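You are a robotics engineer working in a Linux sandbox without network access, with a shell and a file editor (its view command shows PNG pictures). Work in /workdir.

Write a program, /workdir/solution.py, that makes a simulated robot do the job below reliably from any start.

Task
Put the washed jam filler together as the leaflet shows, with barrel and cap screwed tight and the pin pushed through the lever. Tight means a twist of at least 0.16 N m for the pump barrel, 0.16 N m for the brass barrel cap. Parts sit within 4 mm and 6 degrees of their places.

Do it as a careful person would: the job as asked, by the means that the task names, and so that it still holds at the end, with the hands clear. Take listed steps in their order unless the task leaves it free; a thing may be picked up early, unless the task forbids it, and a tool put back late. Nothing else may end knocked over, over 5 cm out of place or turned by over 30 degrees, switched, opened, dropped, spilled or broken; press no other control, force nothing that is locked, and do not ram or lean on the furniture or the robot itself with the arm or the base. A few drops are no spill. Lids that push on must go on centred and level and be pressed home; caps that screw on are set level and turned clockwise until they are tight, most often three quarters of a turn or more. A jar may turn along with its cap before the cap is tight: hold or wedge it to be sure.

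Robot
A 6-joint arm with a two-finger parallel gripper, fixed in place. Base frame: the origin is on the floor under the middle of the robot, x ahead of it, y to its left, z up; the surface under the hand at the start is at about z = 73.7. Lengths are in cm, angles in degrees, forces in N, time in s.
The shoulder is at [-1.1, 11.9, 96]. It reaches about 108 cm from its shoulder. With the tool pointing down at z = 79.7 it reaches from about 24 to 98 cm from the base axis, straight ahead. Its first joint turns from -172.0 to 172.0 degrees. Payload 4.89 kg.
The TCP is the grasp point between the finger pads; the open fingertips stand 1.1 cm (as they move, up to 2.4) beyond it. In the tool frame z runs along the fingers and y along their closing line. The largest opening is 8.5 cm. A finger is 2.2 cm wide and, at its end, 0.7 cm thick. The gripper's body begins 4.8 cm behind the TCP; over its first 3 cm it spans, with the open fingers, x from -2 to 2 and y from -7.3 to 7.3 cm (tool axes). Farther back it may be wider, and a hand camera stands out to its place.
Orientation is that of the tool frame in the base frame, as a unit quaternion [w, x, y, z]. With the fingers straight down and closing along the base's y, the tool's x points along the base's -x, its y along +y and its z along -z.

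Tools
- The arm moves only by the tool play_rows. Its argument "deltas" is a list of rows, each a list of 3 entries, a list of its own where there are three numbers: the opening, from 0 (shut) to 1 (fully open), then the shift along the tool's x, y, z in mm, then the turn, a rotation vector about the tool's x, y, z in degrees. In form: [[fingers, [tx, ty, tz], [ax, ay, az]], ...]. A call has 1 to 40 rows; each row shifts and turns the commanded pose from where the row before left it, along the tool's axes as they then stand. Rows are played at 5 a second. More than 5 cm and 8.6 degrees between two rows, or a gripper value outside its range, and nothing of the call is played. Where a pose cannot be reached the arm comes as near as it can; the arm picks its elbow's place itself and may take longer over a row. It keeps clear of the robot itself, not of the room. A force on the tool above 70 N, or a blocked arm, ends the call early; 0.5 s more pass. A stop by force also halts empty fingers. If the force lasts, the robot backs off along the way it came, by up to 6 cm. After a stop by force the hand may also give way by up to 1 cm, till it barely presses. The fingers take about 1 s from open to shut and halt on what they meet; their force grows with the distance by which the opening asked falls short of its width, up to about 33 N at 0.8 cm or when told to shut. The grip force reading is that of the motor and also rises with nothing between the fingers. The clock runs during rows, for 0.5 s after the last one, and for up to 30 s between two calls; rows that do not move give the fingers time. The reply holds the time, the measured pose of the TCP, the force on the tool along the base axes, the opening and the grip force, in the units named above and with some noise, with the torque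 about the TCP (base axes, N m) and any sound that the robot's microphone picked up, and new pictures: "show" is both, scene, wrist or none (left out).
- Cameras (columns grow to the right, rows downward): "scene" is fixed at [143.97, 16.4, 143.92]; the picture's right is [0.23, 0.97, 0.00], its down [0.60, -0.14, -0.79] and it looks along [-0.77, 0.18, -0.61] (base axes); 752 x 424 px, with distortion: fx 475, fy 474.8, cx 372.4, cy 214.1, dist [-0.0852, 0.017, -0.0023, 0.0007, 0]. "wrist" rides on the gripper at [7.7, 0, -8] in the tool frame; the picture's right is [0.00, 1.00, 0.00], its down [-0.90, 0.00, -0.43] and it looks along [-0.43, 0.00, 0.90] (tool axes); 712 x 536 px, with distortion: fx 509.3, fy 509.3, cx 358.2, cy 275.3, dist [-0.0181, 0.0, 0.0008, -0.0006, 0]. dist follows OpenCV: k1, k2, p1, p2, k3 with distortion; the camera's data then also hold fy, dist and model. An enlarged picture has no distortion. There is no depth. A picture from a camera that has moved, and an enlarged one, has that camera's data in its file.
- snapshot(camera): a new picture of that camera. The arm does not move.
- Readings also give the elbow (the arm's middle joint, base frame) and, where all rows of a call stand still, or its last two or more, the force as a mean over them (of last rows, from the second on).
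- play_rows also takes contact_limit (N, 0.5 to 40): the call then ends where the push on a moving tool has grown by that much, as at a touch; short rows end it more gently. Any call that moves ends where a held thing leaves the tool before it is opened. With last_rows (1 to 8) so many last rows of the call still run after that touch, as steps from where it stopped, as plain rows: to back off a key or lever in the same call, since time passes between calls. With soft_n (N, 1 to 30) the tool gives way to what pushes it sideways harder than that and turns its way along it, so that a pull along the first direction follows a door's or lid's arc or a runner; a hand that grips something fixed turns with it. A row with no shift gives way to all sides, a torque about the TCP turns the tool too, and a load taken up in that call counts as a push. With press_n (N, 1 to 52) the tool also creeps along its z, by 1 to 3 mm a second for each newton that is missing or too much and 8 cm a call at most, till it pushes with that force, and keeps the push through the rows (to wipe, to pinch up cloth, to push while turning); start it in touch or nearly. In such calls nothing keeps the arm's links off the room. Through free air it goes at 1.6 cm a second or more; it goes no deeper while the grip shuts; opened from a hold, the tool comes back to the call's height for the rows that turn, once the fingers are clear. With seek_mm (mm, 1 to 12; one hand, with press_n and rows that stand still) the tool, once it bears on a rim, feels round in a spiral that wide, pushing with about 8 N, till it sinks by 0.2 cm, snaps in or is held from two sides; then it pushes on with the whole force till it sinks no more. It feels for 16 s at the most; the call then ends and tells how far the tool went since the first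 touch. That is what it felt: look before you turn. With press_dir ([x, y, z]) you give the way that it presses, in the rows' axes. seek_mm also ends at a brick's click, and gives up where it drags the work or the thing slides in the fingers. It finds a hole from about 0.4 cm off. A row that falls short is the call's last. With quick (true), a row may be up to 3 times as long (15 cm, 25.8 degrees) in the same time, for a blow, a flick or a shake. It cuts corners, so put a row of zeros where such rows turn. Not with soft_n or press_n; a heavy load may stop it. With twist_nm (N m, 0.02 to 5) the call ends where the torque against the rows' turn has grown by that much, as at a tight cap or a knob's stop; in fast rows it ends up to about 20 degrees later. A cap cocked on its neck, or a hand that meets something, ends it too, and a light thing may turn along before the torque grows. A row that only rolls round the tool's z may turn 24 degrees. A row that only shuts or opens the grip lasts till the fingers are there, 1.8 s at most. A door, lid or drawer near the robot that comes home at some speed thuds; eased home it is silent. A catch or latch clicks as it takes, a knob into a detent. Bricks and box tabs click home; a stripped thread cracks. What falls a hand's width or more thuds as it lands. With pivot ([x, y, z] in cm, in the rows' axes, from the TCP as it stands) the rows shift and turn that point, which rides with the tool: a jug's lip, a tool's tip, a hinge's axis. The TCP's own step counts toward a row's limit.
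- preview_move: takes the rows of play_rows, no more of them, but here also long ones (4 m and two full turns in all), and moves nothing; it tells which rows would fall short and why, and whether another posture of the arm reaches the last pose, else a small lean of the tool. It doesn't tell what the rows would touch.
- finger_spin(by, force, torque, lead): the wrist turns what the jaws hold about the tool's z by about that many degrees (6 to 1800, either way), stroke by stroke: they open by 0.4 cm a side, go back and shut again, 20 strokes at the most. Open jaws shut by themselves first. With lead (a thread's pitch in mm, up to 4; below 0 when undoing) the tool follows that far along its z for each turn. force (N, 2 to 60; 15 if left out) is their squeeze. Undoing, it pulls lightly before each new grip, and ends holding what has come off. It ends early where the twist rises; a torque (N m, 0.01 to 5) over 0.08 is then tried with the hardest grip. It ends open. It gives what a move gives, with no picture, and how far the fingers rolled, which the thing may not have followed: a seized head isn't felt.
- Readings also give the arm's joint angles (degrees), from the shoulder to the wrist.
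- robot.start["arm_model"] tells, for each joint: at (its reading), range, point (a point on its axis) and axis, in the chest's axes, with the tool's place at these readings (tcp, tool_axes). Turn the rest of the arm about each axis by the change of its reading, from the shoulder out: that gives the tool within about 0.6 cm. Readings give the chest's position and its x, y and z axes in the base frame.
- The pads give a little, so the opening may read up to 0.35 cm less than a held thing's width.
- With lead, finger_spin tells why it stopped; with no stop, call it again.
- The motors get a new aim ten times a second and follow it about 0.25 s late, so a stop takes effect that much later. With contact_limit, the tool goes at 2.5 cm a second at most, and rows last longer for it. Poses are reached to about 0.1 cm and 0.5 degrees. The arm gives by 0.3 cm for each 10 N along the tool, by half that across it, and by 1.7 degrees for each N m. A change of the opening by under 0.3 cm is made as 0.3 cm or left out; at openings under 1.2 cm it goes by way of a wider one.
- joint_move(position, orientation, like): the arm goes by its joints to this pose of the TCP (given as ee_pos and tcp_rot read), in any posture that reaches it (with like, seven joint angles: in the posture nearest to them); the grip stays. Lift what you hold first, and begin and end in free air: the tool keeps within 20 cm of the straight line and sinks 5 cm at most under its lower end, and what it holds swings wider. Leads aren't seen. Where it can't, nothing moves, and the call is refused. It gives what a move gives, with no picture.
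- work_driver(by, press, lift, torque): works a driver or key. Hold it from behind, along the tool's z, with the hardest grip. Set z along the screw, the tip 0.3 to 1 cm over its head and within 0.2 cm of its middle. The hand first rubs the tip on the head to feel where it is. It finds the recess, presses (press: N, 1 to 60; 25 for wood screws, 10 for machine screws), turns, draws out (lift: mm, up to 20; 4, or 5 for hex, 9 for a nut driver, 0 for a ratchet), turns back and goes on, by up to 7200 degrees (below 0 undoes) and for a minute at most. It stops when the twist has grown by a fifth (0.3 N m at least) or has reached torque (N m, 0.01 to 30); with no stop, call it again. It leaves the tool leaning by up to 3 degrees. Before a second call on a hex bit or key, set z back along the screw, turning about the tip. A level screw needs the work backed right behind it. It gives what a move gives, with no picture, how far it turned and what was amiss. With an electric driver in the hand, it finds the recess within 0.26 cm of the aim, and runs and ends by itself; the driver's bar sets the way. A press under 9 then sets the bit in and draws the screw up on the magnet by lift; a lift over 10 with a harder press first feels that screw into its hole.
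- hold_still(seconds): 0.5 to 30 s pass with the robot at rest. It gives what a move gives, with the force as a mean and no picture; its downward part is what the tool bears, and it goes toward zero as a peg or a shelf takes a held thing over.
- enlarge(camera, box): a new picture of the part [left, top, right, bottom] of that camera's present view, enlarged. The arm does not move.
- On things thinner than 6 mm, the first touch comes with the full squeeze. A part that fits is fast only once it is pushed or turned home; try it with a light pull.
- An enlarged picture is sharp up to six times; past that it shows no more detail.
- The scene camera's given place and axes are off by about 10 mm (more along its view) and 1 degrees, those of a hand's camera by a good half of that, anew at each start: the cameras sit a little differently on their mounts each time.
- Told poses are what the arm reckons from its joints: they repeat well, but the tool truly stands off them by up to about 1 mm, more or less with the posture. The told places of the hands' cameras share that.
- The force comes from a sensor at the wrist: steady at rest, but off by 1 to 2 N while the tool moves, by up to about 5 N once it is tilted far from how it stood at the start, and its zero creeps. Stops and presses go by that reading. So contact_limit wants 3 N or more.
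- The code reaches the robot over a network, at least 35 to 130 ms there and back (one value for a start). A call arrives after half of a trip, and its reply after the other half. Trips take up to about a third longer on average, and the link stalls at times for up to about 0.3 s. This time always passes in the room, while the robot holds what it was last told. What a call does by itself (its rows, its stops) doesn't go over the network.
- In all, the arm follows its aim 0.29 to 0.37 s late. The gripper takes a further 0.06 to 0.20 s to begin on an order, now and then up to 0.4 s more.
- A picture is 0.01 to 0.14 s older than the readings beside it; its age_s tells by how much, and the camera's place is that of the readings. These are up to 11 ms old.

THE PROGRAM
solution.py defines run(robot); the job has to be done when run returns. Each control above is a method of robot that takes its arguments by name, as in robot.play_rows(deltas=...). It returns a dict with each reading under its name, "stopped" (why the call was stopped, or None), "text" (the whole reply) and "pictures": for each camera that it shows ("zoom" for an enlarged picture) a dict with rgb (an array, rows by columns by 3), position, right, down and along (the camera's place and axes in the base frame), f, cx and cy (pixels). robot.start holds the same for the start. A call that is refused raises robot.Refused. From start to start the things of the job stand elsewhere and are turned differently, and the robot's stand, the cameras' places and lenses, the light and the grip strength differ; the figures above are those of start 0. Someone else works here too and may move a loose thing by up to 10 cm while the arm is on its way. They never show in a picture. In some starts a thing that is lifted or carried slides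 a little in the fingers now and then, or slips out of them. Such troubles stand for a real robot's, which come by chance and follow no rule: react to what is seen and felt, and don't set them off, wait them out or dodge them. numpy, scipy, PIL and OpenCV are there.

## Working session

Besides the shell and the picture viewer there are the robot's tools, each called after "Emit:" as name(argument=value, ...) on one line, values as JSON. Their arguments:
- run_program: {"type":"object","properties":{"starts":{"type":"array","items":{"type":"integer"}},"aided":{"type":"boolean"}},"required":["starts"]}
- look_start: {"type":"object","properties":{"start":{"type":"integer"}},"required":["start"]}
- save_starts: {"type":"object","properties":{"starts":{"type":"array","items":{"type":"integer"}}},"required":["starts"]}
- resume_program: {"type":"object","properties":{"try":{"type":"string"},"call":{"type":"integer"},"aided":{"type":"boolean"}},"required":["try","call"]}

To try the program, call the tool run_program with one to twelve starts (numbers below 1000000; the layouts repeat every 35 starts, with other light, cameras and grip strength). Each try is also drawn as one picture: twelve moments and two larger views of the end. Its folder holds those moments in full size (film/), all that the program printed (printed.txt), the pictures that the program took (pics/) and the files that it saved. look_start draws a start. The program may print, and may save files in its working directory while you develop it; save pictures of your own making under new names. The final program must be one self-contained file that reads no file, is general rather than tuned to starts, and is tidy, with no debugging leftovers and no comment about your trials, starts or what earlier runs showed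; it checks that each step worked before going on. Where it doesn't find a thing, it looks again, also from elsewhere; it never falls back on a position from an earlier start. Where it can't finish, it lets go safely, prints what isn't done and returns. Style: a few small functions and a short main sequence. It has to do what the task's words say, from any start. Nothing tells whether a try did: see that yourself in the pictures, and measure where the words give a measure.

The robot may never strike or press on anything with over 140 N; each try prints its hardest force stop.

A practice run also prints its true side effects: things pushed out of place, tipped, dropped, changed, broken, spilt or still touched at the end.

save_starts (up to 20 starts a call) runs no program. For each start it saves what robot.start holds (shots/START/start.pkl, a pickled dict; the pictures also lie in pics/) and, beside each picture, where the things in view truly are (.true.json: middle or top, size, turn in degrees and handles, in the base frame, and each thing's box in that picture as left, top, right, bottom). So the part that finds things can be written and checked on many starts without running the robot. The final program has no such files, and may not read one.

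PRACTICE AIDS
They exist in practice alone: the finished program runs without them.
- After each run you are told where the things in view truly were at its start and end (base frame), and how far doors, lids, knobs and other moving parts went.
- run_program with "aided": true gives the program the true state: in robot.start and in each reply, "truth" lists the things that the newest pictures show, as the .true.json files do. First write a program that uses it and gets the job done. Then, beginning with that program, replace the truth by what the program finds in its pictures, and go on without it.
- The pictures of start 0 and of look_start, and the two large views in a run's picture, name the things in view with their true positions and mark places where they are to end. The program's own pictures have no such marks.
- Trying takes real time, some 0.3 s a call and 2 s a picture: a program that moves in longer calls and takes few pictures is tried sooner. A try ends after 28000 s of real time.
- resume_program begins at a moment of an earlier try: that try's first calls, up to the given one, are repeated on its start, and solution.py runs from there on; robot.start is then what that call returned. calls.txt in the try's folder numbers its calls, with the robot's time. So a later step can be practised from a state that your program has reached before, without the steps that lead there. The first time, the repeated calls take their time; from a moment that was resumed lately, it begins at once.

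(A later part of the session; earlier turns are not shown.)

View /workdir/v/a.png

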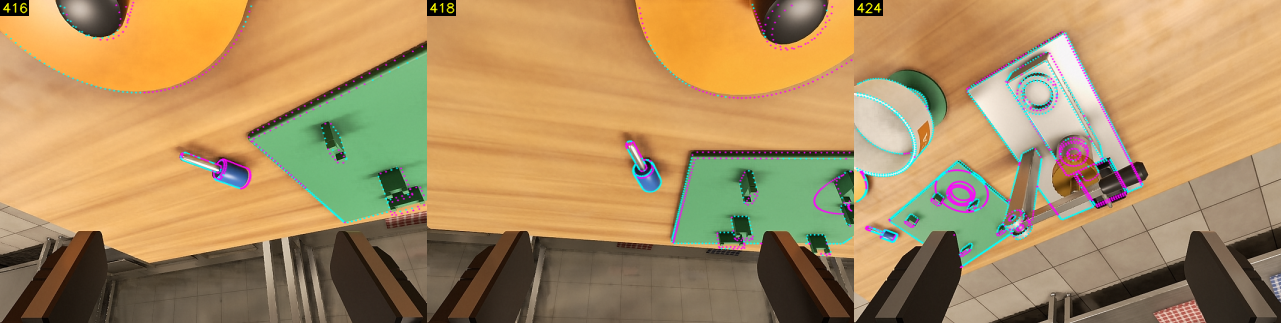

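```bash
cd /workdir && ls && wc -l src/*.py && cat src/g_plan.py
```

```text
__pycache__
build.sh
built.py
d1.sh
exp
lg.sh
log.txt
mont.py
p1.sh
pics
runs
shots
show.py
sm.sh
solution.py
src
start0
sub.py
tab.py
v
  257 src/a_geometry.py
   94 src/b_models.py
  376 src/c_vision.py
  149 src/d_arm.py
  161 src/e_parts.py
  361 src/f_bench.py
  182 src/g_plan.py
  334 src/h_task.py
 1914 total


# ---------------------------------------------------------------- choosing grips

Hold = collections.namedtuple("Hold", "cost tool opening grip")
Move = collections.namedtuple("Move", "cost taking leaving stopover")
BACK_OFF = 5.0  # how far before a grip the hand comes to rest
STAND_OFF = 1.2  # how far before its seat's mouth a part comes to rest
BRUSH = 0.12  # how much nearer the fingertips may come to the table than to other things


class Station:
    """A pose of a part, and the ways in which the hand can take or leave it there."""

    def __init__(self, bench, part, T, lift=3 * Z, count=None, rolls=(0,)):
        self.bench, self.part, self.T, self.lift = bench, part, T, lift
        self.options, self.holds = collections.defaultdict(list), {}
        top, *others = bench.obstacles(part)
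        sunk = np.clip(top.T[2, 3] - Body(part.shape, T).foot, 0, 0.25)  # the table is no higher than what lies on it
        self.others = [Body(TABLE, shift(-(sunk + BRUSH) * Z) @ top.T), *others]
        whims = [bench.whim() for _ in part.grips]
        for same, roll, (k, grip) in itertools.product(part.equivalents(T), rolls, enumerate(part.grips[:count])):
            tool = same @ turn(Z, roll) @ grip.T
            joints = joints_for(tool) if tool[2, 2] < -0.4 else None
            if joints is not None:
                strain = (joints[5] / 170) ** 2 + ramp(joints[2], 35, 14) + ramp(abs(joints[4] - 90), 40, 70)
                self.options[k].append((grip.cost / 2 + (angle(tool[:3, 2], -Z) + abs(roll)) / 25 + strain + whims[k], tool))
        self.least = {k: min(ease for ease, _ in options) for k, options in self.options.items()}

    def tightness(self, tool, width, opening):
        """How near the hand comes to other things as it grips, lifts, and comes or goes empty."""
        stages = [(tool, width), (tool, opening, Body(self.part.shape, self.T)),
                  (shift(self.lift) @ tool, width), (tool @ shift(0, 0, -BACK_OFF), opening),
                  (shift(self.lift / 2) @ tool, width), (tool @ shift(0, 0, -2), opening)]
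        cost = 0
        for place, gap, *itself in stages:
            joints = joints_for(place)
            gaps = [0] if joints is None else self.bench.gaps(joints, gap, self.others + itself)
            if min(gaps) < 0.08:
                return np.inf
            cost = max(cost, 2 * np.sum(ramp(gaps, 1.2, 0) ** 4))
        return cost

    def hold(self, k):
        """The best hold with the part's grip number k."""
        if k not in self.holds:
            grip = self.part.grips[k]
            best = Hold(np.inf, None, None, grip)
            for ease, tool in sorted(self.options[k], key=lambda option: option[0]):
                for slack, risk in ((2.0, 0), (1.2, 0.3), (0.7, 0.8)):
                    if ease + risk < best.cost - 0.3:
                        opening = min(max(grip.width + slack, 1.5), OPEN)
                        cost = ease + risk + self.tightness(tool, grip.width, opening)
                        best = Hold(cost, tool, opening, grip) if cost < best.cost else best
            self.holds[k] = best
        return self.holds[k]

    def usable(self):
        return any(self.hold(k).cost < np.inf for k in sorted(self.least, key=self.least.get))

    def move_to(self, goal, limit=50):
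        """The cost and the two holds of the best move to another station, if it costs under the limit."""
        best = (np.inf, None, None)
        for least, k in sorted((self.least[k] + goal.least[k], k) for k in self.least if k in goal.least):
            if least < limit - 0.5 and self.least[k] + goal.hold(k).cost < limit:
                cost = self.hold(k).cost + goal.hold(k).cost
                if cost < limit:
                    limit, best = cost, (cost, self.hold(k), goal.hold(k))
        return best


def unhandiness(bench, part, places):
    """How cramped, near the table's edge or hard to reach each place is for a part."""
    inside = np.min(TABLE_HALF - np.abs(apply(inv(bench.bodies[table].T), places)[:, :2]), axis=1)
    room = np.minimum(inside, bench.distance(places, part))
    stretch = np.abs(np.linalg.norm((places - SHOULDER)[:, :2], axis=1) - 68)
    return np.maximum(0, 12 - room) + np.maximum(0, stretch - 10) / 3 + 99 * (room < part.shape.radius + 0.5)


def free_spots(bench, part):
    """Places on the table with room round them, the handiest first."""
    places = bench.ground(3)
    cost = unhandiness(bench, part, places) + np.linalg.norm(places - bench.bodies[part].middle, axis=1) / 12
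    for _ in range(4):
        best = np.argmin(cost)
        if cost[best] < 99:
            yield places[best]
        cost[np.linalg.norm(places - places[best], axis=1) < 10] = 99


def is_clear(bench, part, tool, way, margin):
    """Whether the shut hand can come down to this pose, go this way and rise, touching nothing but the part."""
    postures = [joints_for(shift(move) @ tool) for move in (3 * Z, 0 * Z, way / 2, way, way + 3 * Z)]
    return all(q is not None and min(bench.gaps(q, 0, bench.obstacles(part))) > margin for q in postures)


def shoving_stroke(bench, part):
    """Where the shut fingertips come down beside a part that can't be gripped, and which way they shove it."""
    body = bench.bodies[part]
    points, ways = apply(body.T, part.shape.points(0.7)), np.array([heading(a) for a in range(0, 360, 10)])
    outward = unit((body.middle - SHOULDER) * [1, 1, 0])
    axes = [-Z] + [apply(turn(Z, aside), slant * outward) - Z for slant in (0.25, 0.4, 0.7) for aside in both_ways(0, 45)]
    for way in ways[np.argsort(unhandiness(bench, part, body.middle + 4 * ways) + [bench.whim() for _ in ways])[:22]]:
        if bench.distance(np.vstack([points + 0.4 * Z + step * way for step in (1, 2, 3, 4)]), part).min() < -0.15:
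            continue
        in_line = points[np.abs((points - body.middle) @ np.cross(Z, way)) < 1.5]
        behind = body.middle + (np.min((in_line - body.middle) @ way) - 2) * way
        for axis, yaw in itertools.product(axes, range(0, 360, 45)):
            tool = frame(behind, axis, apply(turn(Z, yaw), way)) @ shift(0, 0, -fingertip(0))
            tool = shift((max(body.foot, bench.bodies[table].T[2, 3]) + 0.3 - Body(fingers(0), tool).foot) * Z) @ tool
            if is_clear(bench, part, tool, 4.5 * way, 0.2) and min(bench.gaps(joints_for(tool), 0, [body])) > 0.2:
                return tool, way
    return None


def lies_flat(part, T):
    """Whether this is the lever with its eye's hole upright. The fingers can't take it by its cheeks then."""
    return part is lever and abs(T[2, 1]) > 0.7


def rolling_stroke(bench, T):
    """Where the shut fingertips press on the flat lever's handle, and which way they roll it onto its edge."""
    handle, along = apply(T, 13.2 * Z), unit(T[:3, 2] * [1, 1, 0])
    for side, flip in itertools.product((1, -1), repeat=2):
        way = side * np.cross(Z, along)
        tool = frame(handle - 0.7 * way + (0.97 + fingertip(0)) * Z, -Z, flip * along)
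        swept = np.vstack([apply(T, LEVER.points(1.0)) + step * way for step in (0, 1.5, 3)])
        if is_clear(bench, lever, tool, 3 * way, 1) and bench.distance(swept, lever).min() > 1:
            return tool, way
    return None


def plan_move(bench, part):
    """Holds to take the part and to leave it, and the pose to set it down in if it needs a new grip first."""
    out = bench.bodies[base].T[:3, :3] @ (part.out + STAND_OFF * unit(part.out))
    start = Station(bench, part, bench.bodies[part].T, rolls={lever: both_ways(0, 8, 16), pin: [0, 5]}.get(part, [0]))
    seat = Station(bench, part, bench.seat(part), out, part.seating)
    if not (start.usable() and seat.usable()):
        return None
    best = Move(*start.move_to(seat), None)
    for spot in free_spots(bench, part):
        if best.cost < 8 or best.stopover is not None:
            break
        stops = [Station(bench, part, shift(spot) @ turn(Z, yaw) @ rest) for rest in part.rests
                 for yaw in ([0] if part.is_round(rest) else range(0, 360, 45))]
        onward = {stop: 4 + (stop.move_to(seat)[0] if not lies_flat(part, stop.T) else 9 if rolling_stroke(bench, stop.T) else np.inf)
                  for stop in stops}
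        for _ in range(3):
            for stop in sorted(stops, key=onward.get):
                cost, taking, leaving = start.move_to(stop, min(best.cost, 50) - onward[stop])
                if taking:
                    best = Move(cost + onward[stop], taking, leaving, stop.T)
            if best.taking:
                break
            onward = {stop: min(onward[stop], *(4 + stop.move_to(via, 50 - onward[via])[0] + onward[via] for via in stops))
                      for stop in stops}
    return best if best.taking else None


def leaflet_holds(bench, T):
    """Holds to take the leaflet and to leave it at this pose."""
    return Station(bench, leaflet, bench.bodies[leaflet].T, 0 * Z).move_to(Station(bench, leaflet, T, 0 * Z))[1:]


def leaflet_aside(bench, part):
    """A near pose of the leaflet in which it leaves the arm more room to move the part, or None."""
    body = bench.bodies.pop(leaflet)
    move = plan_move(bench, part)
    bench.bodies[leaflet] = body

    def cost(T):
        holds = [move.taking] + [move.leaving] * (move.stopover is None)
        room = min(min(bench.gaps(joints_for(hold.tool), hold.opening, [Body(LEAFLET, T)])) for hold in holds)
        return apart(T, body.T)[0] - 8 * room

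    poses = [body.T @ shift(x, y, 0) for x in range(-24, 25, 2) for y in (0, -3, -6, -9)] if move else []
    for T in itertools.takewhile(lambda T: apart(T, body.T)[0] > 1, sorted(poses, key=cost)):
        path = np.vstack([apply(P, LEAFLET.points(2.0)) for P in between(body.T, T, 3, 5)])
        on_table = np.all(np.abs((inv(bench.bodies[table].T) @ T)[:2, 3]) < TABLE_HALF - 5)
        if on_table and bench.distance(path, leaflet).min() > 1 and all(leaflet_holds(bench, T)):
            return T
    return None
```

```bash
cd /workdir && cat src/h_task.py
```

```text
# ---------------------------------------------------------------- handling parts

TWIST = 0.28  # N m, well over the 0.16 that counts as tight
SEATED = 0.3  # cm that a part may seem to be off its seat
LEAD = 0.24  # cm of thread to a turn


class Load(Body):
    """A part in the fingers, with the hold by which it was taken."""

    def __init__(self, part, hold, tool):
        super().__init__(part.shape, inv(tool) @ hold.tool @ inv(hold.grip.T), on_tool=True)
        self.part, self.hold = part, hold

    def check(self, view):
        """Finds how the part sits in the fingers: it may have slid or turned between the pads."""
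        lean = 0.6 if self.part.lifts is ON_RACK else 0.15
        self.expect(self.T, (0.05, 0.1, 0.05, lean, lean, lean))
        tries = [(fit([self], [view], (0.3, 0.12, 0.06)) + 0.15, self.T)]
        down = -view.tool[2, :3] * [1, 0, 1]
        for slide, swivel in itertools.product((0, 0.6, 1.2), (0, -12, 12)):
            slid = Body(self.shape, shift(slide * down) @ turn(Y, swivel, 1.5 * Z) @ self.T, (0.4, 0.08, 0.4, 0.3, 8, 0.3), True)
            score = fit([slid], [view], (0.5, 0.25, 0.12, 0.06))
            tries.append((score - 0.008 * apart(slid.T, self.T)[1], slid.T))
        score, self.T = max(tries, key=lambda entry: entry[0])
        if score < 0.52:
            raise Failed(f"the {self.part.name} does not sit well in the fingers")
        return tries

    def tool_for(self, T, planned):
        """The tool's pose, near the planned one, that has the part at T."""
        return self.part.nearest(T, planned @ self.T) @ inv(self.T)


def let_go(bench, opening):
    """Opens the fingers and draws them back as far as the arm has room."""
    arm, bench.held = bench.arm, None
    arm.grip(opening)

    def has_room(T):
        joints = joints_for(T)
        return joints is not None and min(bench.gaps(joints, None, bench.obstacles())) > 0

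    arm.follow(list(itertools.takewhile(has_room, between(arm.T, arm.T @ shift(0, 0, -BACK_OFF), 0.7, 6))))


def approach(bench, part, tool, opening):
    """Brings the hand to a pose close by the part, and makes sure that the part is still there."""
    bench.arm.grip(opening)
    bench.travel(tool)
    if not bench.sees(part):
        raise Failed(f"the {part.name} is no longer where it was")


def take_hold(bench, part, hold):
    arm = bench.arm
    approach(bench, part, hold.tool @ shift(0, 0, -BACK_OFF), hold.opening)
    arm.feel(hold.tool)
    if apart(arm.T, hold.tool)[0] < 0.3 and bench.sees(part, 0.7, FAINT):
        arm.grip(0)
        if abs(arm.gap - hold.grip.width) < (0.13 if part is lever else 0.3):
            return
    let_go(bench, hold.opening)
    raise Failed(f"the fingers missed the {part.name}")


def pick(bench, part, hold):
    take_hold(bench, part, hold)
    del bench.bodies[part]
    bench.fallen.discard(part)
    bench.held = Load(part, hold, bench.arm.T)
    if bench.arm.feel(shift(3 * Z) @ bench.arm.T, limit=15):
        raise Failed(f"the {part.name} did not come up")
    bench.held.check(bench.look())


def set_down(bench, T, hold):
    load = bench.held
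    bench.travel(shift(3 * Z) @ load.tool_for(T, hold.tool))
    load.check(bench.look())
    lower(bench, load.tool_for(T, hold.tool), hold.opening)


def lower(bench, tool, opening):
    """Lowers the load until it touches, and leaves it there."""
    arm, load = bench.arm, bench.held
    if not arm.feel(shift(0.5 * Z) @ tool, limit=4):
        arm.feel(shift(-0.1 * Z) @ tool, 0.15, 4)
    bench.bodies[load.part] = Body(load.shape, arm.T @ load.T)
    let_go(bench, opening)


def line_up(bench, hold):
    """Brings the load before its seat and takes aim. Returns the tool's pose with the part seated."""
    load, home = bench.held, bench.bodies[base]
    seat = bench.seat(load.part)
    out = home.T[:3, :3] @ (load.part.out + STAND_OFF * unit(load.part.out))
    bench.travel(shift(out) @ load.tool_for(seat, hold.tool))
    view = bench.look()
    load.check(view)
    seen = Body(home.shape, home.T, (0.08, 0.08, 0.03, 0.01, 0.01, 0.1))
    if fit([seen], [view], (0.3, 0.12, 0.06), [load]) < 0.35:
        raise Failed("the base is no longer where it was")
    return load.tool_for(seen.T @ inv(home.T) @ seat, hold.tool)


def shortfall(arm, goal, way):
    return (goal - arm.T)[:3, 3] @ way


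def slide_in(arm, seated, way):
    """Slides the load into its seat, feeling for the mouth if it lands on the rim. Returns whether it is in."""
    for search_options in ({}, {"seek_mm": 3}, {}):
        arm.feel(shift(0.2 * way) @ seated, 0.2)
        if shortfall(arm, seated, way) < 0.25 or arm.gap < 0.15:
            break
        arm.press(way, 8, **search_options)
        seated = shift(shortfall(arm, seated, way) * way) @ arm.T
    return shortfall(arm, seated, way) < 0.25


def ease_in(arm, seated, way):
    """Slides the lever's eye over the fork until it drops in, too lightly to swivel it. Returns whether it is in."""
    across, idle = unit(seated[:3, 1] * [1, 1, 0]), arm.force
    for side in (0, 0.3, -0.3, 0.45, -0.45):
        if side:
            arm.feel(shift(side * across + (0.1 - shortfall(arm, seated, way)) * way) @ seated, 0.06)
            arm.line(shift(GIVE * (arm.force - idle) @ across * across) @ arm.T)
        arm.feel(shift(shortfall(arm, seated, way) * way) @ arm.T, 0.15, 3)
        if shortfall(arm, seated, way) < 0.6:
            arm.feel(shift((shortfall(arm, seated, way) + 0.2) * way) @ arm.T, 0.2)
            return True
    return False


def insert(bench, hold):
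    """Leaves the load in its seat. Each try takes aim afresh."""
    arm, part = bench.arm, bench.held.part
    way, depth = -bench.bodies[base].T[:3, :3] @ unit(part.out), np.linalg.norm(part.out)
    for _ in range(3):
        seated = line_up(bench, hold)
        arm.feel(shift(-(depth + 0.4) * way) @ seated)
        is_in = (ease_in if part is lever else slide_in)(arm, seated, way)
        if arm.gap < 0.15:
            raise Failed(f"the {part.name} slipped out of the fingers")
        if is_in:
            if part.push:
                arm.press(way, part.push)
            bench.bodies[part] = Body(part.shape, bench.seat(part))
            return let_go(bench, hold.opening)
        arm.line(shift((shortfall(arm, seated, way) - depth - STAND_OFF) * way) @ arm.T, 0.5)
    raise Failed(f"the {part.name} does not go in")


def shove(bench, part, tool, way):
    arm, body = bench.arm, bench.bodies[part]
    approach(bench, part, shift(3 * Z) @ tool, 0)
    if not arm.feel(tool):
        arm.feel(shift(4.5 * way) @ tool)
        body.T = shift(3.5 * way) @ body.T
    arm.line(shift(3 * Z) @ arm.T, 0.5)


def roll_lever(bench, tool, way):
    """Rolls the flat lever a quarter turn under the fingertips."""
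    arm, body = bench.arm, bench.bodies[lever]
    approach(bench, lever, shift(3 * Z) @ tool, 0)
    arm.feel(shift(-0.3 * Z) @ tool, 0.3, 4)
    arm.press(-Z, 6)
    arm.follow(between(arm.aim, shift(3 * way) @ arm.aim, 0.2, 1))
    arm.line(shift(3 * Z) @ arm.T, 0.5)
    body.T = shift(1.5 * way) @ turn(np.cross(Z, way), 90, body.middle) @ body.T


def slide_leaflet(bench, T):
    """Takes the leaflet by its top edge and slides it over the table to this pose."""
    bench.inspect(leaflet)
    body = bench.bodies[leaflet]
    T = shift((body.T - T)[2, 3] * Z) @ T
    taking, leaving = leaflet_holds(bench, T)
    if not taking:
        raise Failed("there is no way to grip the leaflet")
    take_hold(bench, leaflet, taking)
    bench.arm.feel(leaving.tool, limit=10)
    body.T = bench.arm.T @ inv(taking.grip.T)
    let_go(bench, leaving.opening)
    return leaflet.miss(body.T, T) < 2 and bench.sees(leaflet, 1.5)


def turning_range(bench, part, opening):
    """The longest clockwise run of tool poses round a seated part in which the hand is clear."""
    runs = [[]]
    for yaw in range(0, -720, -5):
        tool = bench.seat(part) @ turn(Z, yaw) @ part.grips[0].T
        joints = joints_for(tool)
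        if joints is not None and abs(joints[5]) < 160 and min(bench.gaps(joints, opening, bench.obstacles(part))) > 0.5:
            runs[-1].append(tool)
        else:
            runs.append([])
    return max((run[:25] for run in runs if run), key=lambda run: len(run) - apart(run[0], bench.arm.T)[1] / 60)


def bears_twist(arm, idle, degrees):
    """Turns on a degree at a time. Returns whether the part then holds against the full twist."""
    for _ in range(degrees):
        arm.follow([arm.aim @ turn(Z, 1)] * 3)
        if arm.torque[2] - idle > TWIST:
            arm.rest()
            if arm.torque[2] - idle > 0.8 * TWIST:
                return True
    return False


def screw_tight(bench, part):
    """Turns the seated part clockwise, stroke by stroke, until it is tight."""
    arm, grip = bench.arm, part.grips[0]
    opening = grip.width + 0.9
    stroke = turning_range(bench, part, opening)
    take_hold(bench, part, Hold(0, stroke[0], opening, grip))
    for count in range(20):
        sunk = shift(-min(part.thread, count * LEAD * 5 * (len(stroke) - 1) / 360) * Z)
        if count:
            arm.grip(opening)
            arm.line(sunk @ stroke[0])
            arm.grip(0)
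        idle = arm.torque[2]
        if count == 0 and bears_twist(arm, idle, 4):
            return let_go(bench, opening)
        stopped = arm.follow([sunk @ tool for tool in stroke[1:]], press_n=5, twist_nm=0.15)
        arm.preload = -GIVE * 5 * Z
        if stopped and bears_twist(arm, idle, 35):
            return let_go(bench, opening)
    let_go(bench, opening)
    raise Failed(f"the {part.name} does not get tight")


def fasten(bench, part):
    if part.thread:
        screw_tight(bench, part)
    bench.join(part)


def advance(bench, part):
    """Makes the next move with a part."""
    T = bench.bodies[part].T
    if min(part.miss(T, bench.seat(part, screwed)) for screwed in (0, 0.5, 1)) < SEATED:
        fasten(bench, part)
    elif lies_flat(part, T) and (stroke := rolling_stroke(bench, T)):
        roll_lever(bench, *stroke)
    elif move := plan_move(bench, part):
        pick(bench, part, move.taking)
        if move.stopover is None:
            insert(bench, move.leaving)
            fasten(bench, part)
            views = bench.review()
            if not bench.missing(part):
                bench.base_views = views
        else:
            set_down(bench, move.stopover, move.leaving)
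    elif (aside := leaflet_aside(bench, part)) is not None:
        slide_leaflet(bench, aside)
    elif stroke := shoving_stroke(bench, part):
        shove(bench, part, *stroke)
    else:
        raise Failed(f"there is no way to grip the {part.name}")


def build_up_to(bench, last):
    """Makes a move with the first part that is missing. Returns whether all up to this one are mounted."""
    for part in bench.missing(last)[:1]:
        bench.inspect(part)
        if bench.upset:
            bench.review()
        if bench.missing(last)[0] is part:
            advance(bench, part)
    return not bench.missing(last)


def free_hand(bench):
    """Puts a load back where it came from. One that has slipped out is to be sought under the hand."""
    arm, load = bench.arm, bench.held
    if load is None:
        return
    arm.rest()
    if arm.gap > 0.15:
        bench.travel(shift(3 * Z) @ load.hold.tool)
        return lower(bench, load.hold.tool, load.hold.opening)
    place = apply(arm.T @ load.T, load.shape.middle)[:2]
    lost = bench.bodies[load.part] = Body(load.shape, shift(place, bench.bodies[table].T[2, 3]) @ load.part.usual[0])
    lost.likeness, bench.held = 0, None
    arm.grip(1.5)


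def persist(bench, step, *arguments):
    """Repeats a step until it tells that it is done, and starts afresh with an empty hand where a move goes wrong."""
    trouble, patience, bench.setbacks = Failed("it takes too many moves"), 18, 0
    while patience > 0:
        try:
            free_hand(bench)
            if step(bench, *arguments):
                return
            patience -= 1
        except Failed as failure:
            print(f"Setback: {failure}.")
            trouble, bench.upset, bench.setbacks = failure, True, bench.setbacks + 1
            patience -= 6 if isinstance(failure, Lost) else 1
    raise trouble


def tidy_up(bench, leaflet_home):
    """Empties the hand, puts the leaflet back if it had to make way, and takes the hand clear."""
    try:
        free_hand(bench)
        if leaflet_home is not None and leaflet.miss(bench.bodies[leaflet].T, leaflet_home) > 2:
            persist(bench, slide_leaflet, leaflet_home)
        bench.rise(35)
    except Failed as failure:
        print(f"Not tidied up: {failure}.")


def run(robot):
    bench, leaflet_home = Bench(Arm(robot)), None
    try:
        bench.survey()
        leaflet_home = bench.bodies[leaflet].T
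        for part in ORDER:
            persist(bench, build_up_to, part)
    except Failed as failure:
        print(f"Stopped: {failure}.")
    tidy_up(bench, leaflet_home)
    missing = ", ".join(part.name for part in bench.missing(lid))
    print(f"Not fitted: {missing}." if missing else "The jam filler is put together.")
```

```bash
cd /workdir && cat src/f_bench.py src/d_arm.py
```

```text
# ---------------------------------------------------------------- what stands where

class Bench:
    """Keeps track of the things on the table, and takes the arm about between them."""

    def __init__(self, arm):
        self.arm, self.bodies, self.unseen, self.fallen, self.held = arm, {}, [], set(), None
        self.mounted, self.base_views = [], []
        self.setbacks, self.upset, self.random = 0, False, np.random.default_rng(0)
        self.camera = Camera()
        self.mount = inv(arm.T) @ View(arm.robot.start["pictures"]["wrist"], self.camera, arm.T, arm.gap).told

    def whim(self):
        """A chance cost that grows with each setback, so that a choice that failed is not made again and again."""
        return self.random.uniform(0, 0.5 * max(0, self.setbacks - 1))

    def others(self, *things):
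        return [body for thing, body in self.bodies.items() if thing not in (table, *things)]

    def obstacles(self, *things):
        return [self.bodies[table], Body(PEDESTAL, np.eye(4)), *self.others(*things), *self.unseen]

    def distance(self, points, thing):
        """How far each point is from the nearest other thing on the table."""
        return np.min([body.shape.distance(apply(inv(body.T), points)) for body in self.others(thing)], axis=0)

    def seat(self, part, screwed=0.0):
        """Where a part sits on the base when this share of its thread is screwed down."""
        return self.bodies[base].T @ shift((1 - screwed) * part.thread * Z) @ part.seat

    def missing(self, last):
        return [part for part in ORDER[:ORDER.index(last) + 1] if part not in self.mounted]

    def join(self, part):
        """Counts a part to the base from now on."""
        self.bodies.pop(part, None)
        self.fallen.discard(part)
        self.mounted = sorted([*self.mounted, part], key=ORDER.index)
        self.bodies[base].shape = assembly(*self.mounted)

    def loosen(self, part):
        """Takes a mounted part for a thing of its own again."""
        self.bodies[part] = Body(part.shape, self.seat(part, 1))
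        self.mounted = [other for other in self.mounted if other is not part]
        self.bodies[base].shape = assembly(*self.mounted)

    # Moving

    def gaps(self, joints, opening, bodies, load=None):
        """How far the arm, the hand (unless the opening is None) and its load stay from each near solid and the upper arm."""
        T, links = arm_at(joints)
        hand = links[:0] if opening is None else hand_balls(round(opening, 1))
        if load is not None:
            hand = np.vstack([hand, balls_on(apply(load.T, load.shape.points(0.7)), 0)])
        hand = np.c_[apply(T, hand[:, :3]), hand[:, 3]]
        balls, gaps = np.vstack([hand, links]), [np.min(own_distance(joints, hand[::7, :3]), initial=3)]
        for body in bodies:
            near = balls[np.linalg.norm(balls[:, :3] - body.middle, axis=1) - balls[:, 3] < body.shape.radius + 3]
            points = apply(inv(body.T), near[:, :3])
            for solid in body.shape.solids if len(near) else ():
                close = np.linalg.norm(points - solid.middle, axis=1) - near[:, 3] < solid.radius + 3
                if close.any():
                    gaps.append(np.min(solid.distance(points[close]) - near[close, 3]))
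        return np.array(gaps)

    def room(self, joints):
        return self.gaps(joints, self.arm.gap, self.obstacles(), self.held).min()

    def route(self, goal):
        """Joint angles to pass on the lowest clear way to the goal."""
        start = self.arm.joints
        ends = [(q, self.room(q) - 0.15) for q in (start, goal)]

        @functools.cache
        def clear(margin, a, b):
            way = joint_way(a, b, np.clip(1.5 * margin, 0.7, 2))
            return all(self.room(q) >= min(margin, *(room + 0.15 * np.abs(q - end).max() for end, room in ends))
                       for q in way[2::4] + way[::4] + way[1::2])

        up, down = ladder(start), ladder(goal)
        rungs = sorted(np.ndindex(len(up), len(down)), key=lambda pair: sum(pair) + 3 * self.whim())
        ways = [up[:a + 1] + down[b::-1] for a, b in rungs]
        for margin in (2.5, 1.2, min(0.3, *(room for _, room in ends))):
            for way in ways:
                if all(clear(margin, tuple(a), tuple(b)) for a, b in zip(way, way[1:])):
                    return way
            if margin < 2 and (way := self.detour(start, goal, functools.partial(clear, margin))):
                return way
        raise Failed("there is no clear way for the arm")

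    def detour(self, start, goal, clear):
        """Grows chance paths from both ends until two of them can be linked."""
        trees = [[start]], [[goal]]
        for side in (0, 1) * 150:
            path = trees[side][self.random.integers(len(trees[side]))]
            joints = within_ranges(path[-1] + self.random.uniform(1, 14) * (0.6 * RISE + self.random.normal(size=6)))
            if clear(tuple(path[-1]), tuple(joints)):
                trees[side].append(path + [joints])
                other = min(trees[1 - side], key=lambda other: np.abs(other[-1] - joints).max() * self.random.uniform(1, 2))
                if clear(tuple(joints), tuple(other[-1])):
                    return (trees[side][-1] + other[::-1])[::-1 if side else 1]
        return None

    def drive(self, way):
        poses = [arm_at(q)[0] for a, b in zip(way, way[1:]) for q in joint_way(a, b, 3.0 if self.held else 4.0)]
        goal = arm_at(way[-1])[0]
        stopped = self.arm.follow(poses + [goal])
        if not stopped and 0.4 < apart(self.arm.T, goal)[0] < 2:
            stopped = self.arm.line(goal)
        if stopped:
            raise Failed(f"a move ended early ({stopped})")
        if apart(self.arm.T, goal)[0] > 1 or apart(self.arm.T, goal)[1] > 5:
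            reached = np.argmin([sum(apart(self.arm.T, T)) for T in poses + [goal]])
            self.arm.follow(poses[reached::-1][:5])
            raise Failed("the arm did not arrive")

    def travel(self, goal):
        joints = joints_for(goal)
        if joints is None or self.room(joints) < -0.2:
            raise Failed("a pose is out of reach")
        self.drive(self.route(joints))

    def rise(self, height):
        """Goes straight up, as far as the arm can, until the hand is so high over the table."""
        rungs = ladder(self.arm.joints)
        low = sum(arm_at(q)[0][2, 3] < TABLE_HEIGHT + height for q in rungs)
        self.drive(rungs[:low + 1])

    # Looking

    def look(self):
        picture = self.arm.picture("wrist")
        return View(picture, self.camera, self.arm.T, self.arm.gap)

    def viewpoint(self, point, distance, tilt, earlier=(), screens=()):
        """A clear pose near the present one that shows the point from a new side."""
        sides, options = [view.told[:3, 3] - point for view in earlier], []
        for azimuth, lean, farther in itertools.product(range(0, 360, 20), range(8, 60, 8), (1, 1.2, 1.45, 1.8)):
            side = heading(azimuth) * np.sin(np.radians(lean)) + Z * np.cos(np.radians(lean))
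            T = frame(point + side * distance * farther, -side, -heading(azimuth)) @ inv(self.mount)
            joints = joints_for(T)
            if joints is not None:
                cost = abs(lean - tilt) / 16 + 3 * farther + np.abs(joints - self.arm.joints).max() / 90 + self.whim()
                options.append((cost + abs(joints[5]) / 200 + sum(max(0, 45 - angle(side, s)) / 8 for s in sides), joints, T))
        best = (np.inf, None)
        for cost, joints, T in sorted(options, key=lambda option: option[0]):
            eye = (T @ self.mount)[:3, 3]
            if cost < best[0] and any(body.shape.hides(apply(inv(body.T), [point]), apply(inv(body.T), eye))[0] for body in screens):
                cost += 4
            if cost < best[0] and min(self.room(joints), *self.gaps(joints, OPEN, self.obstacles())) > 2:
                best = (cost, T)
        return best[1]

    def look_from(self, T):
        self.travel(T)
        self.arm.grip(OPEN)
        return self.look()

    def views_of(self, point, count, distance, screens=()):
        views = []
        for _ in range(count):
            T = self.viewpoint(point, distance, 32, views, screens)
            if T is None:
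                raise Failed("there is no clear place to look from")
            views.append(self.look_from(T))
        return views

    def sweep(self, tilt):
        """Pictures of the whole table."""
        spots = [(x * side, 14 * side, 0) for side in (1, -1) for x in (-42, -21, 0, 21, 42)]
        spots = apply(self.bodies[table].T, spots)
        views = []
        for spot in np.roll(spots, -np.argmin(np.linalg.norm(spots - self.arm.T[:3, 3], axis=1)), 0):
            T = self.viewpoint(spot, 44, tilt)
            if T is not None:
                views.append(self.look_from(T))
        return views

    def ground(self, step, margin=1):
        """Places all over the table."""
        x, y = np.meshgrid(*[np.arange(margin - half, half - margin, step) for half in TABLE_HALF])
        return apply(self.bodies[table].T, np.c_[x.ravel(), y.ravel(), np.zeros(x.size)])

    def round_base(self, step):
        """Places on and beside the base, at all heights."""
        return apply(self.bodies[base].T, np.mgrid[-15:11:step, -19:18:step, 0:18:step].reshape(3, -1).T)

    def guesses(self, thing, views):
        """Rough poses in which the views seem to show the thing."""
        if views[0].sifted:
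            masks = [view.uncovered([]) for view in views]
            return [T for slant in thing.slants
                    for T in search(thing.shape, slant, views, masks, self.round_base, (-0.5, 0.5), thing.is_round(slant), 2)]
        masks = [view.uncovered(self.others(thing, rack, stand)) * view.covered([self.bodies[table]]) for view in views]
        if thing is leaflet:
            height = self.bodies[table].T[2, 3]
            bare, seen = plan_of(views, masks, height)
            T = best_rectangle(0.4 * seen - bare, (42, 20), height, border=2)
            return [T @ turn(Z, flip) @ shift(x, 0, 0) for flip in TWO_FOLD for x in (-3, 0, 3)]
        rests, lifts = (thing.rests, ON_RACK) if thing in self.fallen else (thing.usual, thing.lifts)
        grounds = [functools.partial(self.ground, margin=margin) for margin in (0.7, 5)]  # the table's edge looks like steel
        return [T for rest, ground in itertools.product(rests, grounds)
                for T in search(thing.shape, rest, views, masks, ground, lifts, thing.is_round(rest))]

    def refine(self, thing, T, views, doubt=None):
        """The thing fitted to the views from this pose on, with its likeness. A fallen one has to rest on something."""
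        others, fallen = self.others(thing), thing in self.fallen
        body = Body(self.bodies[thing].shape if thing in self.bodies else thing.shape, T, doubt or (ASKEW if fallen else thing.doubt))
        fit([body], views, (0.4 + thing.shape.radius / 20, 0.4, 0.15), others)
        body.likeness = likeness(body, views, others)
        if fallen and len(views) > 1:
            gap = min(self.distance(apply(body.T, body.shape.points(0.7)), thing).min(), body.foot - self.bodies[table].T[2, 3])
            body.likeness *= 0.6 + 0.4 * ramp(abs(gap), 1, 0.4)
        return body

    def find(self, thing, views, hints=()):
        """Searches the views for the thing. Returns a body for each likely place, the likeliest first."""
        found = [self.refine(thing, T, views) for T in [*hints, *self.guesses(thing, views)]]
        best, hop = max(found, key=lambda body: body.likeness), 0.6 + thing.shape.radius / 40
        found += [self.refine(thing, shift(hop * heading(way)) @ best.T, views) for way in range(0, 360, 72)]
        found.sort(key=lambda body: -body.likeness)
        return [body for k, body in enumerate(found)
                if all(np.linalg.norm(body.middle - better.middle) > 4 for better in found[:k])]

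    def note(self, thing, views):
        """Keeps the likeliest place of the thing in these views. Returns its likeness."""
        body = self.find(thing, views)[0]
        if body.likeness > FAINT:
            self.bodies[thing] = body
        return body.likeness

    def calibrate_on_fingers(self, views):
        """A first estimate of how the camera sits, from the fingers, which all pictures have in common."""
        blend = copy.copy(views[0])
        blend.__dict__.pop("slopes", None)
        blend.rgb = np.mean([view.rgb for view in views], axis=0).astype(np.uint8)
        tries = []
        for offset in itertools.product((-0.8, 0, 0.8), repeat=3):
            self.camera.T = shift(offset)
            tries.append((fit(blend.hand, [blend], (0.8, 0.4, 0.15, 0.06), free=[self.camera]), self.camera.T))
        self.camera.T = max(tries, key=lambda entry: entry[0])[1]
        return blend

    def calibrate_on_base(self, views, blend):
        """Fits the base to each view alone, then the camera's seat and the base's pose to all. Returns whether they agree."""
        body, hand, others, sightings = self.bodies[base], blend.hand[0], self.others(base), []
        for view in views:
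            alone = [Body(BASE, shift(hop) @ body.T, (1, 1, 1, 1, 1, 1)) for hop in (0 * X, X, Y, -X, -Y)]
            sightings += sight([max(alone, key=lambda one: fit([one], [view], (1.2, 0.5, 0.2), others))], [view], 0, others)
        for sighting in sightings:
            sighting.body = body
        hand.expect(np.eye(4), (0.06, 0.06, 0.06, 0.15, 0.15, 0.15))
        body.expect(upright(body.T), (1, 1, 1, 0.03, 0.03, 3))
        for tolerance in (2, 1, 0.5, 0.25):
            adjust(sightings, [body, self.camera], tolerance)
        for reach in (0.5, 0.25, 0.12, 0.08):
            sightings = sight([body], views, reach, others) + sight([hand], [blend], reach, ())
            for share in (0.5, 0.35, 0.25, 0.18, 0.18):
                adjust(sightings, [body, self.camera, hand], reach * share)
        self.bodies[table].T[2, 3] = body.T[2, 3]
        return min(support([sighting]) for sighting in sightings[:-1]) > LIKELY

    def survey(self):
        """Finds the table, the base and the leaflet, calibrates the camera, and finds the other things."""
        scene = View(self.arm.robot.start["pictures"]["scene"], Camera(), self.arm.T, self.arm.gap)
        scene.camera.balance([scene])
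        top = find_table([scene], TABLE_HEIGHT)
        for tilt in (8, 24, 40):
            self.rise(35)
            self.bodies, self.unseen = {table: Body(TABLE, top)}, [Body(blanket(27.5), top)]
            views = self.sweep(tilt)
            self.camera.balance(views)
            blend = self.calibrate_on_fingers(views)
            top = self.bodies[table].T = find_table(views, TABLE_HEIGHT)
            if self.note(base, views) < RECOGNISED:
                continue
            top[2, 3], middle = self.bodies[base].T[2, 3], apply(self.bodies[base].T, [-2, 0, 7.5])
            self.unseen = [Body(blanket(13), top)]
            if self.note(leaflet, views) > RECOGNISED and self.calibrate_on_base(self.views_of(middle, 5, 30), blend):
                break
        else:
            raise Failed("the base or the leaflet was not made out")
        self.bodies[table].expect(top, (1, 1, 1e-4, 1e-4, 1e-4, 1))
        fit([self.bodies[table]], views, (1.5, 0.6, 0.3), self.others())
        unsure = [thing for thing in THINGS if self.note(thing, views) < RECOGNISED]
        self.unseen, self.base_views = [], self.views_of(self.bodies[base].middle, 3, 40)
        for part in ORDER:
            if part in unsure:
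                with contextlib.suppress(Failed):  # it is sought again when its turn comes
                    self.inspect(part)

    def sees(self, part, tolerance=0.5, likeness=0.7 * RECOGNISED):
        """Whether a picture from here shows the part where it is thought to be."""
        T, view, size = self.bodies[part].T, self.look(), max(1, part.shape.radius / 9)
        seen = self.refine(part, T, [view], (0.4, 0.4, 0.25, *np.array([2, 2, 4]) / size ** 2))
        return seen.likeness > likeness and part.miss(T, seen.T, view) < tolerance * size

    def leads(self, part):
        """Where to look for a part: where it was last seen, round there and on the base, then all over the table."""
        last, nearby = self.bodies.get(part), []
        if last:
            yield last
        self.fallen.add(part)
        if last:
            nearby += self.find(part, self.views_of(last.middle, 3, 40))
        if part in ORDER:
            news = [self.look_from(old.tool).sift(old, self.bodies[base].T[:3, 3]) for old in self.base_views]
            nearby += self.find(part, news, [self.seat(part)])
        yield from sorted(nearby, key=lambda body: -body.likeness)[:2]
        for tilt in (16, 32):
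            yield from self.find(part, self.sweep(tilt))[:2]

    def look_closely(self, part, body):
        """The part as close views show it at or near this body's place."""
        for count in (2, 3):
            place, screens = body.middle, self.others(part, rack, stand)
            self.bodies[part] = body
            body = self.find(part, self.views_of(place, count, 19 + part.shape.radius, screens), part.lookalikes(body.T))[0]
            centred = np.linalg.norm(body.middle - place) < 3
            if body.likeness < FAINT or body.likeness > SURE and centred:
                break
        body.likeness *= 1 if centred else 0.5
        return body

    def inspect(self, part):
        """Makes sure of a loose part's pose, and hunts for it if it is gone."""
        found = []
        for lead in (lead for lead in self.leads(part) if lead.likeness > FAINT):
            found.append(self.look_closely(part, lead))
            self.bodies[part] = max(found, key=lambda body: body.likeness)
            if found[-1].likeness > SURE:
                break
        if not found or self.bodies[part].likeness < RECOGNISED:
            raise Lost(f"the {part.name} was not found")
        self.bodies[part].T = part.levelled(self.bodies[part].T)

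    def is_at(self, part, seat, views):
        """Whether the views show the part in its seat, and not shifted along its axis. A pinned lever has some play."""
        found = [self.refine(part, seat @ shift(0, 0, s), views, (0.3, 0.3, 0.3, 2, 2, 2)) for s in both_ways(0, 0.7, 1.4, 2.1)]
        best = max(found, key=lambda body: body.likeness - 0.03 * part.miss(seat, body.T))
        return best.likeness > LIKELY and part.miss(seat, best.T) < (0.7 if part is lever and pin in self.mounted else 0.4)

    def review(self):
        """Looks the filler over and returns the views. Outer parts that are not in their seats count as loose again."""
        home = self.bodies[base]
        views = self.views_of(home.middle, 3, 40)
        seen = self.refine(base, home.T, views)
        if seen.likeness < SURE:
            seen = self.find(base, views, [home.T])[0]
        if seen.likeness < RECOGNISED:
            raise Failed("the base was not found")
        if base.miss(seen.T, home.T) > SEATED:
            home.T = shift((home.T - seen.T)[2, 3] * Z) @ upright(seen.T)
        for part in [part for part in self.mounted if part in (pan, nozzle, lever, pin, self.mounted[-1])]:
            self.loosen(part)
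            if self.is_at(part, seen.T @ part.seat, views):
                self.join(part)
        self.upset = False
        return views


# ---------------------------------------------------------------- the arm

SHOULDER = np.array([6.0, 0, 96])
UPPER_ARM, FOREARM, WRIST_SIDE, WRIST, HAND = 42.5, 39.2, 13.4, 10.0, 24.22
JOINT_RANGES = np.array([[-165, 165], [-90, 108], [11, 160], [-60, 268], [20, 160], [-171, 171]])
RISE = np.array([0, -1, 0, -1, 0, 0])  # raises the arm and keeps the tool's attitude
CIRCLE = np.array([heading(a)[:2] for a in range(0, 360, 20)])
OPEN = 8.5
GIVE = 0.04  # cm for each newton of a press


def joints_for(T):
    """The joint angles that put the tool at this pose with the elbow up, or None."""
    z = T[:3, 2]
    centre = T[:3, 3] - HAND * z - SHOULDER
    if np.hypot(*centre[:2]) < 20:
        return None
    q1 = np.arctan2(centre[1], centre[0]) - np.arcsin(WRIST_SIDE / np.hypot(*centre[:2]))
    plane = np.array([[np.cos(q1), np.sin(q1), 0], [-np.sin(q1), np.cos(q1), 0], Z])
    (x, y, z), centre = T[:3, :3].T @ plane.T, plane @ centre
    link = unit([-z[2], 0, z[0]])
    out, _, up = centre - WRIST * link
    cosine = (out ** 2 + up ** 2 - UPPER_ARM ** 2 - FOREARM ** 2) / (2 * UPPER_ARM * FOREARM)
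    q3 = np.arccos(np.clip(cosine, -1, 1))
    q2 = np.arctan2(out, up) - np.arctan2(FOREARM * np.sin(q3), UPPER_ARM + FOREARM * cosine)
    q = np.degrees([q1, q2, q3, q2 + q3 + np.arctan2(link[2], link[0]), np.arccos(np.clip(z[1], -1, 1)),
                    np.arctan2(y @ link, -x @ link)])
    return q if np.all((q > JOINT_RANGES[:, 0]) & (q < JOINT_RANGES[:, 1])) else None


def arm_at(joints):
    """The tool's pose, and balls (x, y, z, radius) that enclose the arm's links and its elbow's drum."""
    q1, q2, q3, q4, q5, q6 = np.radians(joints)
    out, side, pitch = heading(joints[0]), heading(joints[0] + 90), q2 + q3 - q4
    link, down = out * np.cos(pitch) - Z * np.sin(pitch), -out * np.sin(pitch) - Z * np.cos(pitch)
    z, across = side * np.cos(q5) + down * np.sin(q5), side * np.sin(q5) - down * np.cos(q5)
    elbow = SHOULDER + UPPER_ARM * (out * np.sin(q2) + Z * np.cos(q2))
    wrist = elbow + FOREARM * (out * np.sin(q2 + q3) + Z * np.cos(q2 + q3))
    centre = wrist + WRIST_SIDE * side + WRIST * link
    links = [(SHOULDER + 13.8 * side, elbow + 13.8 * side, 6.0, 16), (elbow - side, elbow + 20 * side, 7.0, 2),
             (elbow + 0.7 * side, wrist + 0.7 * side + 3 * unit(wrist - elbow), 6.0, 16),
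             (wrist - 4 * side, wrist + WRIST_SIDE * side, 5.7, 7), (centre - 14 * link, centre, 5.6, 6),
             (centre - 4 * z, centre + 5 * z, 5.2, 4)]
    rim = elbow + 7.5 * CIRCLE @ [out, Z]
    balls = np.vstack([balls_on(np.linspace(a, b, count), radius) for a, b, radius, count in links]
                      + [balls_on(rim + offset * side, 2.6) for offset in range(-4, 21, 3)])
    axes = [across * np.sin(q6) - link * np.cos(q6), across * np.cos(q6) + link * np.sin(q6), z]
    return pose(np.transpose(axes), centre + HAND * z), balls


def own_distance(joints, points):
    """How far the points are from the space that the robot keeps free round its shoulder and upper arm."""
    hinge = SHOULDER + 13.8 * heading(joints[0] + 90)
    elbow = hinge + UPPER_ARM * apply(turn(hinge - SHOULDER, joints[1]), Z)
    core = np.vstack([np.linspace(SHOULDER, hinge, 3), np.linspace(hinge, elbow, 9), SHOULDER - 8 * Z])
    return np.linalg.norm(points[:, None] - core, axis=2) - 12


def balls_on(points, radius):
    return np.c_[points, np.full(len(points), radius)]


@functools.lru_cache(128)
def hand_balls(gap):
    return np.vstack([balls_on(PALM.points(1.5), 0.7)] + [
        balls_on(solid.skin(0.4)[0], 0) if solid.drawn else balls_on(solid.skin(0.8)[0], 0.1)
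        for solid in fingers(gap).solids])


def within_ranges(joints):
    return np.clip(joints, *(JOINT_RANGES + [-3, 3]).T)


def ladder(joints):
    """This posture and ever higher ones: straight up as far as the arm reaches, then by the shoulder."""
    T, rungs = arm_at(joints)[0], [joints]
    for height in (3, 7, 12, 18, 25, 33, 42):
        higher = joints_for(shift(height * Z) @ T)
        rungs.append(within_ranges(rungs[-1] + 5 * RISE) if higher is None else higher)
    return rungs


def joint_way(a, b, step):
    """Joint angles from a (left out) to b, so that no point of the hand goes farther than step at a time."""
    poses = [arm_at(q)[0] for q in np.linspace(a, b, 7)]
    length, degrees = 6 * np.max([apart(*pair) for pair in zip(poses, poses[1:])], axis=0)
    return list(np.linspace(a, b, int(max(length, degrees * 0.53) / step) + 2)[1:])


class Arm:
    """The robot's controls, and its latest readings."""

    def __init__(self, robot):
        self.robot, self.opening, self.preload = robot, robot.start["finger_gap"], np.zeros(3)
        self.read(robot.start)

    def read(self, reply):
        w, x, y, z = reply["tcp_rot"]
        self.T = pose(Rotation.from_quat([x, y, z, w]).as_matrix(), reply["ee_pos"])
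        self.joints = np.delete(reply["joint angles"], 2)
        self.gap, self.force, self.torque = reply["finger_gap"], np.array(reply["force"]), np.array(reply["torque"])
        return reply

    @property
    def aim(self):
        """The commanded pose: after a press it lies deeper than the tool."""
        return shift(self.preload) @ self.T

    def follow(self, poses, **options):
        """Plays the poses as rows. Returns why the arm stopped early, or None."""
        for first in range(0, len(poses), 40):
            chunk = poses[first:first + 40]
            steps = [inv(a) @ b for a, b in zip([self.aim] + chunk, chunk)]
            rows = [[float(np.clip(self.opening / OPEN, 0, 1)), (10 * step[:3, 3]).tolist(),
                     np.degrees(rotvec(step)).tolist()] for step in steps]
            try:
                stopped = self.read(self.robot.play_rows(deltas=rows, **options))["stopped"]
            except self.robot.Refused as refusal:
                raise Failed(f"a move was refused ({refusal})") from refusal
            self.preload = np.zeros(3)
            if stopped:
                return stopped
        return None

    def line(self, goal, step=2.0, **options):
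        return self.follow(between(self.T, goal, step, 6) + [goal], **options)

    def feel(self, goal, step=0.5, limit=5):
        """Goes slowly and straight to the goal. Returns whether a touch ended the move."""
        return bool(self.line(goal, step, contact_limit=limit))

    def press(self, way, force, **options):
        if not self.follow([self.aim] * 8, press_n=force, press_dir=(way @ self.T[:3, :3]).tolist(), **options):
            self.preload = GIVE * force * way

    def grip(self, opening):
        if abs(opening - self.opening) > 0.1:
            self.opening, preload = opening, self.preload
            self.follow([self.aim] * 3)
            self.preload = preload

    def rest(self):
        self.read(self.robot.hold_still(seconds=1))

    def picture(self, camera, box=None):
        height, width = self.robot.start["pictures"][camera]["rgb"].shape[:2]
        return self.robot.enlarge(camera=camera, box=box or [0, 0, width, height])["pictures"]["zoom"]
```

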